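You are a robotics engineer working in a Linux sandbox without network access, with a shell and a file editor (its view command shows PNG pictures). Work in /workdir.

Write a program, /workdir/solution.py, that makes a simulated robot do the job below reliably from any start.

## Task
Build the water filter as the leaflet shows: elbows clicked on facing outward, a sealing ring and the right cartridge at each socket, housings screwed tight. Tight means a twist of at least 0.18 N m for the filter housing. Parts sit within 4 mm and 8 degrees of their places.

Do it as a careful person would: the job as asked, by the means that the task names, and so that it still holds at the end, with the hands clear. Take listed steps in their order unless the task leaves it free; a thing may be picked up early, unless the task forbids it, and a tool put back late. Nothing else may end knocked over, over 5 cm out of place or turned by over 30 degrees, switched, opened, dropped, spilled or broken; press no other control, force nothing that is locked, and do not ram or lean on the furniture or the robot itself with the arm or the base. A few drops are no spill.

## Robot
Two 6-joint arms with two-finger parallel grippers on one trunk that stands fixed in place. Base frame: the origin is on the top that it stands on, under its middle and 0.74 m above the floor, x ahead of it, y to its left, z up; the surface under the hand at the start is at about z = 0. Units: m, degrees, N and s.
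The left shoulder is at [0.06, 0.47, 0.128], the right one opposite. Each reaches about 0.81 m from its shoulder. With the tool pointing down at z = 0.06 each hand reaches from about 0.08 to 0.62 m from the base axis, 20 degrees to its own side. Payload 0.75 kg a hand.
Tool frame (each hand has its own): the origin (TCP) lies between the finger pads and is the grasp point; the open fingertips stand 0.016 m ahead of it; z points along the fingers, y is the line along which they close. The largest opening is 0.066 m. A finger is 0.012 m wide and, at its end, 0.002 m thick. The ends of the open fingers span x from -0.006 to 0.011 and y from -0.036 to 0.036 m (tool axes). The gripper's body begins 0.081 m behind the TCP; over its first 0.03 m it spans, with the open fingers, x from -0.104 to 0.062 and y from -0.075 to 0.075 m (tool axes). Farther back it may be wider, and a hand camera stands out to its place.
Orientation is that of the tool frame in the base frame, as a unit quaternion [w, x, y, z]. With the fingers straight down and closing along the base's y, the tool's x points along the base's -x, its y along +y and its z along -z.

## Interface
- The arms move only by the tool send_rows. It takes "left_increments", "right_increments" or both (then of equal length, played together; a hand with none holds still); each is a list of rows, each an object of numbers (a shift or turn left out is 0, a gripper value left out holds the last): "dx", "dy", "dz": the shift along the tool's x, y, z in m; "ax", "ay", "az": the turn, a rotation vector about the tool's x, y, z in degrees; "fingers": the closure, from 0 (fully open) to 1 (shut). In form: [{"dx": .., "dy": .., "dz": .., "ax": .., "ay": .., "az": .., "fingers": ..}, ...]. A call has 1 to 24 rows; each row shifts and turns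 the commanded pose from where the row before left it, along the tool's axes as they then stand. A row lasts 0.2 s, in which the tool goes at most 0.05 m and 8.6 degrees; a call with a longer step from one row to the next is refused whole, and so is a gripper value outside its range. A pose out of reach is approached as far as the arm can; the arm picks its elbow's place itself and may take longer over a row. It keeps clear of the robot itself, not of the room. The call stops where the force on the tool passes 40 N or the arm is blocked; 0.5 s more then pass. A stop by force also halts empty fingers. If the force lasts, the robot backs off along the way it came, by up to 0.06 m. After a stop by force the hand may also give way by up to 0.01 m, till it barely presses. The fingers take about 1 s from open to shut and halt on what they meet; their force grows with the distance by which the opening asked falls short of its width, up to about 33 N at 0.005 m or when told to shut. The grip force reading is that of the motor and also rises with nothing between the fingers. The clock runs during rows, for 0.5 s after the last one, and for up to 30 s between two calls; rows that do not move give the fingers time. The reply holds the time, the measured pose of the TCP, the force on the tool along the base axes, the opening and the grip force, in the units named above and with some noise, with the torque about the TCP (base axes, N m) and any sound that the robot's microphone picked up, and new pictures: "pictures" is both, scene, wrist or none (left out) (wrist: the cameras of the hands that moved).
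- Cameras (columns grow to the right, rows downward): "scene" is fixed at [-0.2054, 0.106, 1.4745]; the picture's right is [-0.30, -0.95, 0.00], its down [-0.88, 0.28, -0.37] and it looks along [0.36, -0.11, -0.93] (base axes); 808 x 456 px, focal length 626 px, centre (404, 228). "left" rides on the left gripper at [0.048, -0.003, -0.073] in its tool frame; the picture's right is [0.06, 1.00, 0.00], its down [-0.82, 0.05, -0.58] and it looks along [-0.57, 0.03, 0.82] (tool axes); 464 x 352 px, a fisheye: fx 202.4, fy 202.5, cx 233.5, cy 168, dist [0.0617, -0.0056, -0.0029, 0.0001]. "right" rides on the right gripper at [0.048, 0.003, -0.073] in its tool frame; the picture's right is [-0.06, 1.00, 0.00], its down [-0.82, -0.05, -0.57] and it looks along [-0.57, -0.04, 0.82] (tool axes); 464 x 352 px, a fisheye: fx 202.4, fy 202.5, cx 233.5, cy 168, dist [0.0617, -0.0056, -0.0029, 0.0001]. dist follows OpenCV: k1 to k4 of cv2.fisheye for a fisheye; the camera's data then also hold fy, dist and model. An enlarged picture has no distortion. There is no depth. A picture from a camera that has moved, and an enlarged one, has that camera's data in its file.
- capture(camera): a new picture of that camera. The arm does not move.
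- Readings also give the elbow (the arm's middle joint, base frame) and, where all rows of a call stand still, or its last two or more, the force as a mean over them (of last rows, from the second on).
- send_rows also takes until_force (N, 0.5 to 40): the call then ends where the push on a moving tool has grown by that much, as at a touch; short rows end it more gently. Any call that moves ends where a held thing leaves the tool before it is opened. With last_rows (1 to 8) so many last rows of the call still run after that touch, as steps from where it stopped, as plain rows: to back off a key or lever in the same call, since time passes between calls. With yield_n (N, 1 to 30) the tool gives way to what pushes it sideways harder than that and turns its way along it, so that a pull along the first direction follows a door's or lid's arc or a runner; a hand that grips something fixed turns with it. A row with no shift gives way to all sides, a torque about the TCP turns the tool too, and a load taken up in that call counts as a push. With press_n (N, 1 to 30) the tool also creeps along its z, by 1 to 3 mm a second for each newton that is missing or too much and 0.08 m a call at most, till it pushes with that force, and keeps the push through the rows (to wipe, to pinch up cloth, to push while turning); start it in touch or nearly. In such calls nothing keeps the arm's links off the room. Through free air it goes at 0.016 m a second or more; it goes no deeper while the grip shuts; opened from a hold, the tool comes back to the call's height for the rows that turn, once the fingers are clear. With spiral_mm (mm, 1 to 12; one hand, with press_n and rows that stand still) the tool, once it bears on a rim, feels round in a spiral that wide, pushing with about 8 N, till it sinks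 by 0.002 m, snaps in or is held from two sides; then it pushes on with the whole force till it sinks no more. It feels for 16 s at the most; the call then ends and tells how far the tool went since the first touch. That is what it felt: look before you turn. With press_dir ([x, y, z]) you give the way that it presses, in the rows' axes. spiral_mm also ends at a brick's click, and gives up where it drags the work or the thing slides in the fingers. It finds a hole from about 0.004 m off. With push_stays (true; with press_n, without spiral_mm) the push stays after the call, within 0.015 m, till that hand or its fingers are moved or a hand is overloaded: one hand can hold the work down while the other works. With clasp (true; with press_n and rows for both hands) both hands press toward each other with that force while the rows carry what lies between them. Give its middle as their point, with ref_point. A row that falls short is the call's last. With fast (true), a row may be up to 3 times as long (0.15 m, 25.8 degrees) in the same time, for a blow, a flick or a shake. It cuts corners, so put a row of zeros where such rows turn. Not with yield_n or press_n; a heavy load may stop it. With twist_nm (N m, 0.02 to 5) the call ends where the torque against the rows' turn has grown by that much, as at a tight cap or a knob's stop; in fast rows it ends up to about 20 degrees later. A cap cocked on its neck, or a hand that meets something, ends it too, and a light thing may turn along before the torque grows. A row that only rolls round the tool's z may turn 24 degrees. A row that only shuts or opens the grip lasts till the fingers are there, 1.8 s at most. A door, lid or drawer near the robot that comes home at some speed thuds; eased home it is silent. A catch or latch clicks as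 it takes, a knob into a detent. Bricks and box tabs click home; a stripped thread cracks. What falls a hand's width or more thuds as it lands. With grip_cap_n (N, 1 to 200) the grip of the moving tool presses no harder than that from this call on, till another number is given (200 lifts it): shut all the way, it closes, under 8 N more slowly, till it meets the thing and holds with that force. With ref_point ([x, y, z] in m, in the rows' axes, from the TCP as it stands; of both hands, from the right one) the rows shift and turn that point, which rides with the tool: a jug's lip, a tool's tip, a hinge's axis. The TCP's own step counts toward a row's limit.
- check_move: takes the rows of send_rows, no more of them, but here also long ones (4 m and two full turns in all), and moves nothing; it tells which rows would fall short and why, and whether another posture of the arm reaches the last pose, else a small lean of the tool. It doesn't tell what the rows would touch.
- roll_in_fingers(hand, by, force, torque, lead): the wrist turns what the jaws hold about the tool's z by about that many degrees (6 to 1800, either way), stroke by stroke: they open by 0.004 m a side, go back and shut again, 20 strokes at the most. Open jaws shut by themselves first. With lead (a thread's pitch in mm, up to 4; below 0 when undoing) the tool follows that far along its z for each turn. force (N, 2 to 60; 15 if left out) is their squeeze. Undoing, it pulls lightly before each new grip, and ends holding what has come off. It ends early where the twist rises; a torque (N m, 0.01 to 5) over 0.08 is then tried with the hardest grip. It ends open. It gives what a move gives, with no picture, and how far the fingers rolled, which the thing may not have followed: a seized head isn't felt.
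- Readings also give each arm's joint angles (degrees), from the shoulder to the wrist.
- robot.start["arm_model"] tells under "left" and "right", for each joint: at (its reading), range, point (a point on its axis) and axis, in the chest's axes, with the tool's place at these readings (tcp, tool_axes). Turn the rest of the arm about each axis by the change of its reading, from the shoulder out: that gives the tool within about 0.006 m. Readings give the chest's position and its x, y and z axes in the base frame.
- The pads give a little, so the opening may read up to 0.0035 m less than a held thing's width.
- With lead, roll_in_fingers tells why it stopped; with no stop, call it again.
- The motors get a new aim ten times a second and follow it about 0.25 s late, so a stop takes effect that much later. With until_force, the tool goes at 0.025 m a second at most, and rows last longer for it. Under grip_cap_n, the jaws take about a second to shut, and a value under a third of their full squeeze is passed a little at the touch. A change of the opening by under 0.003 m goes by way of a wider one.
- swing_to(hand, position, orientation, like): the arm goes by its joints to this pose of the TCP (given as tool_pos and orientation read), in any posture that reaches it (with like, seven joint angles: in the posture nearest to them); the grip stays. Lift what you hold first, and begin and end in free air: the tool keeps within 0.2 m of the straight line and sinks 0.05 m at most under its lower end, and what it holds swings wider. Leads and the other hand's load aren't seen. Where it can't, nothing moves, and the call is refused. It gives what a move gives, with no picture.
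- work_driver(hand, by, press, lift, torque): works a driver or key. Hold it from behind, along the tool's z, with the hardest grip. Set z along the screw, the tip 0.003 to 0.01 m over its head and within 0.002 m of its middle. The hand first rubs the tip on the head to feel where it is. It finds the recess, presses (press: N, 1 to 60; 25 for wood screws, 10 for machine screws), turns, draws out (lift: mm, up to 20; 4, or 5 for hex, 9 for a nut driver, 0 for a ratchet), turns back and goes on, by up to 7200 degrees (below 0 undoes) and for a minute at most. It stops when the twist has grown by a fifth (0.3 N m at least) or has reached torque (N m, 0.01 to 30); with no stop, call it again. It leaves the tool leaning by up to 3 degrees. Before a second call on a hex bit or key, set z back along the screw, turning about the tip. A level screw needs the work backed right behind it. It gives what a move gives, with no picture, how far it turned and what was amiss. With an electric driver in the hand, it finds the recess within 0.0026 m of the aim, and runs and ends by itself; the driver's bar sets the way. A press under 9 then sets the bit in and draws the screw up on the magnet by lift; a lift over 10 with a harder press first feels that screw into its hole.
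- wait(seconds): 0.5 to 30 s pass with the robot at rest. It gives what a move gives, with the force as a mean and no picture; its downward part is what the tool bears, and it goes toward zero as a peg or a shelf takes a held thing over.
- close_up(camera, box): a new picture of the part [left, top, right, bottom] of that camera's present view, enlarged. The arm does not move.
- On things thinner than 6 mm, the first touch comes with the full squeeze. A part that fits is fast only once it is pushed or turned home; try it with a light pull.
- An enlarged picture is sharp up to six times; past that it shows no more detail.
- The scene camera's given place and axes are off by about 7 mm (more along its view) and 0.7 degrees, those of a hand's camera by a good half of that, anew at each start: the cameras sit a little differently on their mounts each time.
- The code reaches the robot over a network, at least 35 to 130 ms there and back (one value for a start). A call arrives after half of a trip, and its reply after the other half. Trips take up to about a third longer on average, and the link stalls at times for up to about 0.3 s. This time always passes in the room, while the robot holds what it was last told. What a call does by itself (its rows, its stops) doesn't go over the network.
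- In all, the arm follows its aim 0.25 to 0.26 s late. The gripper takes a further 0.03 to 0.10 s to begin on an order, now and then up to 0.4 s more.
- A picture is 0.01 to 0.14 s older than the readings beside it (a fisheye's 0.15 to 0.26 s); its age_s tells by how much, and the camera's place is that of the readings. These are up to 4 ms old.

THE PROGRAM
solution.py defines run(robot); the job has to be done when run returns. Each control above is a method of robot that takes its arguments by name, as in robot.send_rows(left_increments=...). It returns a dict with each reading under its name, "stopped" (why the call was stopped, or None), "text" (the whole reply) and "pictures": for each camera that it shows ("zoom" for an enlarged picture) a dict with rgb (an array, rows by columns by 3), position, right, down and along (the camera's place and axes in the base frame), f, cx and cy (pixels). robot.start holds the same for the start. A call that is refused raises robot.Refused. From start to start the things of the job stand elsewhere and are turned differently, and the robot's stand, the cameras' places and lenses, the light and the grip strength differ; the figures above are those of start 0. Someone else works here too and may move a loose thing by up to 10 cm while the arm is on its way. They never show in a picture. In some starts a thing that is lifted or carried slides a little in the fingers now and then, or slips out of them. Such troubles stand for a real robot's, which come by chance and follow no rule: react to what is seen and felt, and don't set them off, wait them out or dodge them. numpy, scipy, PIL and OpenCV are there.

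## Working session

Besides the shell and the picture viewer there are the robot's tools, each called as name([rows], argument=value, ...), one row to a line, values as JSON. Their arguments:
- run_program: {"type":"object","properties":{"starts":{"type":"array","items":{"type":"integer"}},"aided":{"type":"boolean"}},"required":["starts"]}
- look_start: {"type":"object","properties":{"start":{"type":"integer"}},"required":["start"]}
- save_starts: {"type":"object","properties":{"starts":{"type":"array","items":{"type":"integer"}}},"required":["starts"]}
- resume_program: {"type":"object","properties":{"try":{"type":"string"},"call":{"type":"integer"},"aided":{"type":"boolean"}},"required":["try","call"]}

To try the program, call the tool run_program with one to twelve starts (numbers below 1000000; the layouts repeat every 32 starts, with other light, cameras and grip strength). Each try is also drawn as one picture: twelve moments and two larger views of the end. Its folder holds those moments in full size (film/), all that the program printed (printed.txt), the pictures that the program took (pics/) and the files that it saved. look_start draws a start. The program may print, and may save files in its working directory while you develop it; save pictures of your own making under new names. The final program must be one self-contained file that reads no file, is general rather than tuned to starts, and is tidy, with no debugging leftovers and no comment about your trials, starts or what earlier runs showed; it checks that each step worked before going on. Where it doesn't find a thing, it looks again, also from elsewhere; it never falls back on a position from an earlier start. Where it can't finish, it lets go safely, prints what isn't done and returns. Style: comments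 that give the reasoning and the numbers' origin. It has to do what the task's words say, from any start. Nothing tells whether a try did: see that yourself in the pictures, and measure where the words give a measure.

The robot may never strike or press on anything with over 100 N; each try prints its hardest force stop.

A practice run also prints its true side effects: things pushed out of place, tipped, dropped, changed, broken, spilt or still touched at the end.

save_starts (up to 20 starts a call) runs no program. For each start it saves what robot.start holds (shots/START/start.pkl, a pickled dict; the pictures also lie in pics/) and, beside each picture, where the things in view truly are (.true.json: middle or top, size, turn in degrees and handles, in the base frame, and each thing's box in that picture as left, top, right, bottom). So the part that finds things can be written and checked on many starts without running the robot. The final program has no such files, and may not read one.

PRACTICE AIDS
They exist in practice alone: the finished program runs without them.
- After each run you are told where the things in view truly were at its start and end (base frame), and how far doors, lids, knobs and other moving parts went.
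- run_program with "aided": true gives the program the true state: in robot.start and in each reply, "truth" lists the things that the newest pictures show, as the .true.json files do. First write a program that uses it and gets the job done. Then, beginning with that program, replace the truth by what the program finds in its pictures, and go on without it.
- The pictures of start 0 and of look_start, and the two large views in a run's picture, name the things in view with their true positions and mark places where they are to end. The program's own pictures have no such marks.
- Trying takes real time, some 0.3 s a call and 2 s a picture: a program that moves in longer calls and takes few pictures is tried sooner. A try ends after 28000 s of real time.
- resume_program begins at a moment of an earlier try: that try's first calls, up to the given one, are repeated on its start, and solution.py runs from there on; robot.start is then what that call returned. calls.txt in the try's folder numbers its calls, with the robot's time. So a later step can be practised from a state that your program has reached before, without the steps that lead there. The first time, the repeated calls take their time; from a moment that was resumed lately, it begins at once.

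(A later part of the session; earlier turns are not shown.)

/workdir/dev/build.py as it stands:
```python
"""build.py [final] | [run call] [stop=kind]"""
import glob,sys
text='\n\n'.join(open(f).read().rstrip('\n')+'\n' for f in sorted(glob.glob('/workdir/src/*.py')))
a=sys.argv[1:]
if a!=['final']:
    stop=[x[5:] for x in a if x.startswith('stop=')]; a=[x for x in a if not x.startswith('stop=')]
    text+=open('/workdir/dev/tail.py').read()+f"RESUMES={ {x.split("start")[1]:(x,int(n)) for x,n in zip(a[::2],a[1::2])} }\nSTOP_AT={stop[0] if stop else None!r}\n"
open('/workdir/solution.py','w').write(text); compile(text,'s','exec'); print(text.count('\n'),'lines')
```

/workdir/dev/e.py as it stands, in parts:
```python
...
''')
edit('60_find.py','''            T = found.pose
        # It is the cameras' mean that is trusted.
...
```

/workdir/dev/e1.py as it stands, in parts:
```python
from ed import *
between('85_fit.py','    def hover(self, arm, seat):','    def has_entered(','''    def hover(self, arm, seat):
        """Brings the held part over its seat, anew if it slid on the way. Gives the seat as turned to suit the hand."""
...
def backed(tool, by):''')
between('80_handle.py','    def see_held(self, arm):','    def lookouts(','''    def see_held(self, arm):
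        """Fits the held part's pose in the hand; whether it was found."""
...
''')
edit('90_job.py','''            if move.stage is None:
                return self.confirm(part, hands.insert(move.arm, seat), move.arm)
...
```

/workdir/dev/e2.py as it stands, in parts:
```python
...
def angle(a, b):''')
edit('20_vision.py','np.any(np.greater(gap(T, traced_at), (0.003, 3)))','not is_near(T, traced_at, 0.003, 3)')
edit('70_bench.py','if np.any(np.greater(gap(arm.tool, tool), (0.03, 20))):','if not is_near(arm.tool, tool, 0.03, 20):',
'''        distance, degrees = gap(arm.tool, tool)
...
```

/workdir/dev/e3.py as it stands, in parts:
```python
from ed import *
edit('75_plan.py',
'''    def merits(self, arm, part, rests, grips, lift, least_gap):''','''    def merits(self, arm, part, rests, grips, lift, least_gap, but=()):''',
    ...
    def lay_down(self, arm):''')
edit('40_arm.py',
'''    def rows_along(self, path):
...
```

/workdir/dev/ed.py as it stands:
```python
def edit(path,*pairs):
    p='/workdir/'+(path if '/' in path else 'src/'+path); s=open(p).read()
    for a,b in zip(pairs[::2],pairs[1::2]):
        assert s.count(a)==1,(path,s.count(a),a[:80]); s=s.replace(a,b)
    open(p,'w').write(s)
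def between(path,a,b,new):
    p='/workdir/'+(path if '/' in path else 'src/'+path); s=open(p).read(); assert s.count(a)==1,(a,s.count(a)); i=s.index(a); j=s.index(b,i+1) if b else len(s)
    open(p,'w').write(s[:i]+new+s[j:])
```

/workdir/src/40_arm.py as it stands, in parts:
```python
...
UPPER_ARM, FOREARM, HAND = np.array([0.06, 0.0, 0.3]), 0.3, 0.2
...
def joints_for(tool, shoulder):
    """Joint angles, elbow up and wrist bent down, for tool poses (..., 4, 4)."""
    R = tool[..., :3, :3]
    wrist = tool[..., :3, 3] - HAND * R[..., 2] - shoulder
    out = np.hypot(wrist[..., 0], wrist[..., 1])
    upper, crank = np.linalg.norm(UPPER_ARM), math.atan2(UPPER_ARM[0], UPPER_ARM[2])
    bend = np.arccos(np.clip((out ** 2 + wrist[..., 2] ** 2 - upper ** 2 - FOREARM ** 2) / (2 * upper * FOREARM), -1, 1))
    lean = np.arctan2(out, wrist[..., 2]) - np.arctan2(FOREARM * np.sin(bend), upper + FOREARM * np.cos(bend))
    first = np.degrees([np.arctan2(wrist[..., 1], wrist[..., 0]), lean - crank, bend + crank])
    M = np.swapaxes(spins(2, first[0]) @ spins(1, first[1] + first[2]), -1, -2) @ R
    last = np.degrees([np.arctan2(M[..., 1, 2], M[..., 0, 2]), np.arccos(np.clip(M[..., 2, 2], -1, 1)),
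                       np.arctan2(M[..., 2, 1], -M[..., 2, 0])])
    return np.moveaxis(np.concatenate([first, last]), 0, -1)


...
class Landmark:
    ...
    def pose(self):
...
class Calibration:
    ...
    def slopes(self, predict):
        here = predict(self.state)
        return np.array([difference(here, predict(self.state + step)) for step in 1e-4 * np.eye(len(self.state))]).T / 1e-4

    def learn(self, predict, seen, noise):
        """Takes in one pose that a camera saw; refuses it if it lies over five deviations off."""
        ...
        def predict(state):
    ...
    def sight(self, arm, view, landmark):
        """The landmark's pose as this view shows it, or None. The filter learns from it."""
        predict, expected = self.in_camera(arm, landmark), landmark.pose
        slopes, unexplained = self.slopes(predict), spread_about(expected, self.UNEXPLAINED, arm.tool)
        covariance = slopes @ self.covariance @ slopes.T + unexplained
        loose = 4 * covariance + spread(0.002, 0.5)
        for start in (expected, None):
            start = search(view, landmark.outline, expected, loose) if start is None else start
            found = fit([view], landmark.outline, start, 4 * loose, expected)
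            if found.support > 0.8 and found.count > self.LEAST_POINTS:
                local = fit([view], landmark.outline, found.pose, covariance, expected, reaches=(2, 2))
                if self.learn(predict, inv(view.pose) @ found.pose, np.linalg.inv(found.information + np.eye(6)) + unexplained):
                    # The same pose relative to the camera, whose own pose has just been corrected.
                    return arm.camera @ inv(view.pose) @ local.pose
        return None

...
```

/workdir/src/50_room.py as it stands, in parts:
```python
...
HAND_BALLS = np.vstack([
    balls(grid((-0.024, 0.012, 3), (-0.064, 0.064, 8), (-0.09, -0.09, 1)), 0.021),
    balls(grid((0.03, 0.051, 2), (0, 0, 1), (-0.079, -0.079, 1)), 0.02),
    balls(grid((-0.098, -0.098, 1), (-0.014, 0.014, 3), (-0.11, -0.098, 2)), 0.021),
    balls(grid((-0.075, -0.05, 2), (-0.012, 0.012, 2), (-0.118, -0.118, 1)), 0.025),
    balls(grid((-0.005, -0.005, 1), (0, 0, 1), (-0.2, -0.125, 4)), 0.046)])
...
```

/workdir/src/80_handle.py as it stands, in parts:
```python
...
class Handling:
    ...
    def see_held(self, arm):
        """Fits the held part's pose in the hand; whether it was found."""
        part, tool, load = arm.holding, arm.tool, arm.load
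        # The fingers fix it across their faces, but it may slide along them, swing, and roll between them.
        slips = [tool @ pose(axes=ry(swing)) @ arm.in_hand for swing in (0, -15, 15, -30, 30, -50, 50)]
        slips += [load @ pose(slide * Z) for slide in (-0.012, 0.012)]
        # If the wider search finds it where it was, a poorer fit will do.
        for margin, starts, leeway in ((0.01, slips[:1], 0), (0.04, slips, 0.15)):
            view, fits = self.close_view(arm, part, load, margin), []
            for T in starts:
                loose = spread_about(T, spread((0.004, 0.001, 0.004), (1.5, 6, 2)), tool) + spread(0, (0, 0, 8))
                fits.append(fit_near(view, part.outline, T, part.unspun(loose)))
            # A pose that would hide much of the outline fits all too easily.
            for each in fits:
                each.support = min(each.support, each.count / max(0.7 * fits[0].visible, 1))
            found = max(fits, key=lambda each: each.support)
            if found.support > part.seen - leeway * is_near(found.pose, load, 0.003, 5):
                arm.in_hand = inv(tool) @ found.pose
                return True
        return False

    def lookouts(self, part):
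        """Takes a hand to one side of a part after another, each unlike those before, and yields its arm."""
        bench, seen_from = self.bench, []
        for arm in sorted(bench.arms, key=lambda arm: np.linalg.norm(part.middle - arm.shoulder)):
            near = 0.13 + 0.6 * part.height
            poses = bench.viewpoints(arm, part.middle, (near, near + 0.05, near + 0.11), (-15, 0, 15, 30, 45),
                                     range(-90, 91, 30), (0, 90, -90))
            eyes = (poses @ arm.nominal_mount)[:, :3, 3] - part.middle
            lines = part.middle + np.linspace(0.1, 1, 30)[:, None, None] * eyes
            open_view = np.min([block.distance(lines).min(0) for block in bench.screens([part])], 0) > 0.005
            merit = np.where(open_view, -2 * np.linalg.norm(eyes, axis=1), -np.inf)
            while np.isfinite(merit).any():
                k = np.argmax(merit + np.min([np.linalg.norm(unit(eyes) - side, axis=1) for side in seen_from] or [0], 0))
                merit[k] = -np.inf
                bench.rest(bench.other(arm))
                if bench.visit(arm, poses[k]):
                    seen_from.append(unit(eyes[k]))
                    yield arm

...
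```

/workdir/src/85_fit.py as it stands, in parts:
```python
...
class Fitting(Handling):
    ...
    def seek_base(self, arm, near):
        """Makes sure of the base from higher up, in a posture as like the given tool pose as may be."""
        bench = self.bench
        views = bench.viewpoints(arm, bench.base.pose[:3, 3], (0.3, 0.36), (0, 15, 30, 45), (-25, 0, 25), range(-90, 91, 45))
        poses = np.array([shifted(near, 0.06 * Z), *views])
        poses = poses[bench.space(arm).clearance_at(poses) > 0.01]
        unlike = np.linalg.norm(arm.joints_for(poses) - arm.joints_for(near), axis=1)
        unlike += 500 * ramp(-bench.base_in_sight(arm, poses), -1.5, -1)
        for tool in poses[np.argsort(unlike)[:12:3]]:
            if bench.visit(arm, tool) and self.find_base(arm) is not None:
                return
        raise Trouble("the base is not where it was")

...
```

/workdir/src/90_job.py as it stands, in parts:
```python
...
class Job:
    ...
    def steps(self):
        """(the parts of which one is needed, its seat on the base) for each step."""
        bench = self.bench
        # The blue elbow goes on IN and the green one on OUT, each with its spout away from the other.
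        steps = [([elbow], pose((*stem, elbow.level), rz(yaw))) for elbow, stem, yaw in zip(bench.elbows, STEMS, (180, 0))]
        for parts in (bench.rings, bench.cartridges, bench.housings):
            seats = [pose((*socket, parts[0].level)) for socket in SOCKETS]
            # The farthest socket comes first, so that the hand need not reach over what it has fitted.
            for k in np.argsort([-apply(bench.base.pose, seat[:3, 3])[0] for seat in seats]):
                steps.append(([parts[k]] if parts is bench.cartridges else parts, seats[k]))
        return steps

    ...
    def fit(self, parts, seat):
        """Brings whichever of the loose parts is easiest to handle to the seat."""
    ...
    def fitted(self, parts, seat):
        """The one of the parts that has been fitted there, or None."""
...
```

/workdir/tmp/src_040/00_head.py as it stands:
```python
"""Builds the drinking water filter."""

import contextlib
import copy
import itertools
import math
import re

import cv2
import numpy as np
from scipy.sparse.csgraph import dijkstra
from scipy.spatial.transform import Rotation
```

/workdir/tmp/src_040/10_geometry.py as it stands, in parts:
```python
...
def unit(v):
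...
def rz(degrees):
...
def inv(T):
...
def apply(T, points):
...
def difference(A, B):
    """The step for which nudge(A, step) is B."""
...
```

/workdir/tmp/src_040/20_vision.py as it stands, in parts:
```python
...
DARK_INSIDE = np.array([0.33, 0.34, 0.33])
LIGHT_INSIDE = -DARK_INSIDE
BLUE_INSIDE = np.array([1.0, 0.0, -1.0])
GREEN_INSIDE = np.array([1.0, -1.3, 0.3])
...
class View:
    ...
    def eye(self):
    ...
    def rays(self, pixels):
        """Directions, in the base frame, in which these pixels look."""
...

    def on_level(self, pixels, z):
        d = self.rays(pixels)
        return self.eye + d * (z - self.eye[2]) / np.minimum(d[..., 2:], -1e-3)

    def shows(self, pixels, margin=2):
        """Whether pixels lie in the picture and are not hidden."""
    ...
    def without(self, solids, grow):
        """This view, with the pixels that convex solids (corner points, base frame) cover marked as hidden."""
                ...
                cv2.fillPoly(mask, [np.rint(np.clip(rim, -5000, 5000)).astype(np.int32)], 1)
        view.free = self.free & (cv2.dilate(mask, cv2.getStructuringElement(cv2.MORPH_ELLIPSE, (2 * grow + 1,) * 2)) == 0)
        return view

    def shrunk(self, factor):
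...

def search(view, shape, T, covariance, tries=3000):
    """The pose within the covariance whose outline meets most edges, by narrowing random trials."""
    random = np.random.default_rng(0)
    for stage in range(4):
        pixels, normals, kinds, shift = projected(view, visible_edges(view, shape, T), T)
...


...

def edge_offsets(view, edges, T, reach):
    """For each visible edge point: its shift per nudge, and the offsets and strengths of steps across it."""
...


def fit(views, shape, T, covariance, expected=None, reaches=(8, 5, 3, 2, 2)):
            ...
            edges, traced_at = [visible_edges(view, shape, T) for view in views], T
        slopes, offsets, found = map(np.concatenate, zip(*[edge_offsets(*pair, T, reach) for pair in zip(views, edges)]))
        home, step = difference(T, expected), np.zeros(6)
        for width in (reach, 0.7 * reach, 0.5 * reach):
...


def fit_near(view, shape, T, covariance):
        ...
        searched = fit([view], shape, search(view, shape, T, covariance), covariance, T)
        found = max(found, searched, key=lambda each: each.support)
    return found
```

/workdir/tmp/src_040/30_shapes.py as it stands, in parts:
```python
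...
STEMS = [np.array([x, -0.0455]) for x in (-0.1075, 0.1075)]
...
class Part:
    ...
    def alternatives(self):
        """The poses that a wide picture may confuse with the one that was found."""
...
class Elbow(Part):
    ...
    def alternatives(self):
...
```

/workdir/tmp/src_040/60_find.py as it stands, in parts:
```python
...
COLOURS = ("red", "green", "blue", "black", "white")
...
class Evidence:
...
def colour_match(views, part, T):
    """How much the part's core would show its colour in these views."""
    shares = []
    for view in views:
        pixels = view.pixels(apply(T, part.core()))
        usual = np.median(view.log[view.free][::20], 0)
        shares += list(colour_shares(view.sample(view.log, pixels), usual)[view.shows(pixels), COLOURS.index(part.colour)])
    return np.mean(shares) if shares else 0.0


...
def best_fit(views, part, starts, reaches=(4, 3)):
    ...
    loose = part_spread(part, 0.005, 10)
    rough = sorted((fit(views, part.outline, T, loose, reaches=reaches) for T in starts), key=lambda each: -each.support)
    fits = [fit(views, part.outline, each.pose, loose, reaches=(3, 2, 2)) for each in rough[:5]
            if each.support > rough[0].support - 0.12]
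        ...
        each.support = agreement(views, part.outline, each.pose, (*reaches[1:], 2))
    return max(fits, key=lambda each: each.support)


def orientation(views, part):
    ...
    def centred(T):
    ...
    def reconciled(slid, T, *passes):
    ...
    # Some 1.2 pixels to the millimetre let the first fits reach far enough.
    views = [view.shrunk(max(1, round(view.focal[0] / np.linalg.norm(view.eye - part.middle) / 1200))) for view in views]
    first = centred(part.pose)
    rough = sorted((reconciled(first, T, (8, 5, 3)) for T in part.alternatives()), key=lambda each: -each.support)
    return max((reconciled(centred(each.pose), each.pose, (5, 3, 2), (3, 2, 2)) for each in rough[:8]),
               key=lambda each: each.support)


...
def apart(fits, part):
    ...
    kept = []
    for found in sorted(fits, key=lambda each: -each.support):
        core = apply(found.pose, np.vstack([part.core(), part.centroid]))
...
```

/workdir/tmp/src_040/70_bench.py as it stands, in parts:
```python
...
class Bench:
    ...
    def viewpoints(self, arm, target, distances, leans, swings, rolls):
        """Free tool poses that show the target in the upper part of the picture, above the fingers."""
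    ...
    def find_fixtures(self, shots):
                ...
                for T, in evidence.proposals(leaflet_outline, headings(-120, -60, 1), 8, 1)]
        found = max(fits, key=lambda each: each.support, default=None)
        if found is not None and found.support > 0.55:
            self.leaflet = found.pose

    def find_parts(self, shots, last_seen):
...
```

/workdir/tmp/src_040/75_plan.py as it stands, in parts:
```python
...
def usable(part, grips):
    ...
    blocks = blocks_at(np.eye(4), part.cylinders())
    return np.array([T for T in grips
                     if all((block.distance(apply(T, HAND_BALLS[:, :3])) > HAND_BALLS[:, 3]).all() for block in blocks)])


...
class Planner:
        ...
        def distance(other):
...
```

```bash
cd /workdir/dev; cat > e4.py <<'EOF'
from ed import *
edit('20_vision.py',
'''        view.free = self.free & (cv2.dilate(mask, cv2.getStructuringElement(cv2.MORPH_ELLIPSE, (2 * grow + 1,) * 2)) == 0)
''','''        disc = cv2.getStructuringElement(cv2.MORPH_ELLIPSE, (2 * grow + 1,) * 2)
        view.free = self.free & (cv2.dilate(mask, disc) == 0)
''',
'''        slopes, offsets, found = map(np.concatenate, zip(*[edge_offsets(*pair, T, reach) for pair in zip(views, edges)]))
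''','''        by_view = [edge_offsets(view, its_edges, T, reach) for view, its_edges in zip(views, edges)]
        slopes, offsets, found = map(np.concatenate, zip(*by_view))
''',
'''        for stage in range(4):''' if False else '''def search(view, shape, T, covariance, tries=3000):''','''def search(view, shape, T, covariance, tries=3000):''')
edit('40_arm.py',
'''    bend = np.arccos(np.clip((out ** 2 + wrist[..., 2] ** 2 - upper ** 2 - FOREARM ** 2) / (2 * upper * FOREARM), -1, 1))
''','''    cosine = (out ** 2 + wrist[..., 2] ** 2 - upper ** 2 - FOREARM ** 2) / (2 * upper * FOREARM)
    bend = np.arccos(np.clip(cosine, -1, 1))
''',
'''        here = predict(self.state)
        return np.array([difference(here, predict(self.state + step)) for step in 1e-4 * np.eye(len(self.state))]).T / 1e-4
''','''        here, steps = predict(self.state), 1e-4 * np.eye(len(self.state))
        return np.array([difference(here, predict(self.state + step)) for step in steps]).T / 1e-4
''',
'''                if self.learn(predict, inv(view.pose) @ found.pose, np.linalg.inv(found.information + np.eye(6)) + unexplained):
''','''                noise = np.linalg.inv(found.information + np.eye(6)) + unexplained
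                if self.learn(predict, inv(view.pose) @ found.pose, noise):
''')
edit('60_find.py',
'''    shares = []
    for view in views:''','''    shares, channel = [], COLOURS.index(part.colour)
    for view in views:''',
'[view.shows(pixels), COLOURS.index(part.colour)])','[view.shows(pixels), channel])',
'''    rough = sorted((fit(views, part.outline, T, loose, reaches=reaches) for T in starts), key=lambda each: -each.support)
''','''    rough = best_first(fit(views, part.outline, T, loose, reaches=reaches) for T in starts)
''',
'''    views = [view.shrunk(max(1, round(view.focal[0] / np.linalg.norm(view.eye - part.middle) / 1200))) for view in views]
''','''    scales = [view.focal[0] / np.linalg.norm(view.eye - part.middle) for view in views]
    views = [view.shrunk(max(1, round(scale / 1200))) for view, scale in zip(views, scales)]
''',
'''    rough = sorted((reconciled(first, T, (8, 5, 3)) for T in part.alternatives()), key=lambda each: -each.support)
    return max((reconciled(centred(each.pose), each.pose, (5, 3, 2), (3, 2, 2)) for each in rough[:8]),
               key=lambda each: each.support)
''','''    rough = best_first(reconciled(first, T, (8, 5, 3)) for T in part.alternatives())
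    return best_first(reconciled(centred(each.pose), each.pose, (5, 3, 2), (3, 2, 2)) for each in rough[:8])[0]
''',
'''    return max(fits, key=lambda each: each.support)
''','''    return best_first(fits)[0]
''',
'sorted(fits, key=lambda each: -each.support)','best_first(fits)')
edit('20_vision.py',
'''def edge_offsets(''','''def best_first(fits):
    return sorted(fits, key=lambda each: -each.support)


def edge_offsets(''',
'found = max(found, searched, key=lambda each: each.support)','found = best_first([found, searched])[0]')
edit('70_bench.py','sorted(fits, key=lambda each: -each.support)','best_first(fits)',
'''        found = max(fits, key=lambda each: each.support, default=None)
        if found is not None and found.support > 0.55:
            self.leaflet = found.pose
''','''        for found in best_first(fits)[:1]:
            if found.support > 0.55:
                self.leaflet = found.pose
''')
edit('75_plan.py',
'''    return np.array([T for T in grips
                     if all((block.distance(apply(T, HAND_BALLS[:, :3])) > HAND_BALLS[:, 3]).all() for block in blocks)])
''','''    centres, radii = HAND_BALLS[:, :3], HAND_BALLS[:, 3]
    return np.array([T for T in grips if all((block.distance(apply(T, centres)) > radii).all() for block in blocks)])
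''')
edit('80_handle.py','found = max(fits, key=lambda each: each.support)','found = best_first(fits)[0]',
'''                k = np.argmax(merit + np.min([np.linalg.norm(unit(eyes) - side, axis=1) for side in seen_from] or [0], 0))
''','''                unlike = np.min([np.linalg.norm(unit(eyes) - side, axis=1) for side in seen_from] or [0], 0)
                k = np.argmax(merit + unlike)
''')
edit('85_fit.py',
'''        bench = self.bench
        views = bench.viewpoints(arm, bench.base.pose[:3, 3], (0.3, 0.36), (0, 15, 30, 45), (-25, 0, 25), range(-90, 91, 45))
''','''        bench, middle = self.bench, self.bench.base.pose[:3, 3]
        views = bench.viewpoints(arm, middle, (0.3, 0.36), (0, 15, 30, 45), (-25, 0, 25), range(-90, 91, 45))
''')
edit('90_job.py',
'''        steps = [([elbow], pose((*stem, elbow.level), rz(yaw))) for elbow, stem, yaw in zip(bench.elbows, STEMS, (180, 0))]
''','''        steps = [([elbow], pose((*stem, elbow.level), rz(yaw)))
                 for elbow, stem, yaw in zip(bench.elbows, STEMS, (180, 0))]
''')
edit('src/00_head.py','"""Builds the drinking water filter."""','''"""Builds the drinking water filter: two elbows, then three each of sealing rings, cartridges and housings.

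The arms' readings are off by millimetres and degrees, so all aiming is done with the hands' cameras:
the outlines of the base and the parts are fitted to their pictures, and each sighting of the base
or a board refines a model of the arms' errors. A part is looked at before it is gripped, in the
hand, and once it is fitted. Where a step goes wrong, the hands are cleared, the table is looked
over anew and the step is tried again."""''')
EOF
python3 e4.py; python3 build.py; cd ..; awk 'length>120{print FILENAME": "FNR": "length}' src/*.py; python3 - <<'EOF'
import ast,re,collections
s=''.join(open(f).read()+'\n' for f in sorted(__import__('glob').glob('/workdir/src/*.py')))
t=ast.parse(s); names=collections.Counter(re.findall(r'\w+',s))
for n in ast.walk(t):
    if isinstance(n,(ast.FunctionDef,ast.ClassDef)) and names[n.name]<2: print('unused def',n.name)
    if isinstance(n,ast.Name) and isinstance(n.ctx,ast.Store) and names[n.id]<2: print('unused',n.id)
    if isinstance(n,ast.Attribute) and isinstance(n.ctx,ast.Store) and names[n.attr]<2: print('unused attr',n.attr)
    if isinstance(n,ast.FunctionDef):
        used={x.id for x in ast.walk(n) if isinstance(x,ast.Name) and isinstance(x.ctx,ast.Load)}
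        for x in ast.walk(n):
            if isinstance(x,ast.Name) and isinstance(x.ctx,ast.Store) and x.id not in used and x.id!='_': print('unused local',n.name,x.id)
        for a in n.args.args:
            if a.arg not in used and a.arg!='self': print('unused arg',n.name,a.arg)
EOF
cd dev; python3 np1.py | head -6
```

```text
2946 lines
unused LIGHT_INSIDE
unused def on_level
unused arg gripped grip_pose
right 9.839890597593035 [100.5 131.2   9.3]
[ 26. -29. 152. -12.  35.  20.] [ 78.  47.  51.  20.  75. -60.] [0.00779112 0.02147472] 8 4
[[ 28. -37. 149. -10.  46.  19.]
 [ 26. -39. 134.  -7.  63.  14.]
 [ 78.  47.  51.  20.  75. -60.]]
5.58230185508728
```

```bash
cd /workdir/dev; cat > e4.py <<'EOF'
from ed import *
edit('20_vision.py','LIGHT_INSIDE = -DARK_INSIDE\n','','''    def on_level(self, pixels, z):
        d = self.rays(pixels)
        return self.eye + d * (z - self.eye[2]) / np.minimum(d[..., 2:], -1e-3)

''','')
EOF
python3 e4.py; grep -n "rays(" ../src/*
```

```text
../src/20_vision.py:56:    def rays(self, pixels):
../src/20_vision.py:186:    def arrays(self):
../src/20_vision.py:199:    columns = shape(apply(inv(T), view.eye)).arrays()
../src/60_find.py:85:        points, directions, _ = shape(apply(inv(T), 0.6 * Z)).arrays()
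../src/80_handle.py:94:                if found.visible > 0.6 * len(part.outline(apply(inv(T), view.eye)).arrays()[0]):
```

```bash
cd /workdir/dev; cat > e4.py <<'EOF'
from ed import *
between('20_vision.py','    def rays(self','    def shows(','')
EOF
python3 e4.py; python3 build.py; python3 - <<'EOF'
import ast,glob,collections
s=''.join(open(f).read()+'\n' for f in sorted(glob.glob('/workdir/src/*.py')))
t=ast.parse(s); loads=collections.Counter([n.id for n in ast.walk(t) if isinstance(n,ast.Name) and isinstance(n.ctx,ast.Load)]+[n.attr for n in ast.walk(t) if isinstance(n,ast.Attribute) and isinstance(n.ctx,ast.Load)])
for n in ast.walk(t):
    if isinstance(n,(ast.FunctionDef,ast.ClassDef)) and not loads[n.name]: print('unused def',n.name)
    if isinstance(n,ast.Name) and isinstance(n.ctx,ast.Store) and not loads[n.id] and n.id!='_': print('unused',n.id)
    if isinstance(n,ast.Attribute) and isinstance(n.ctx,ast.Store) and not loads[n.attr]: print('unused attr',n.attr)
EOF
```

```text
2929 lines
unused def run
```

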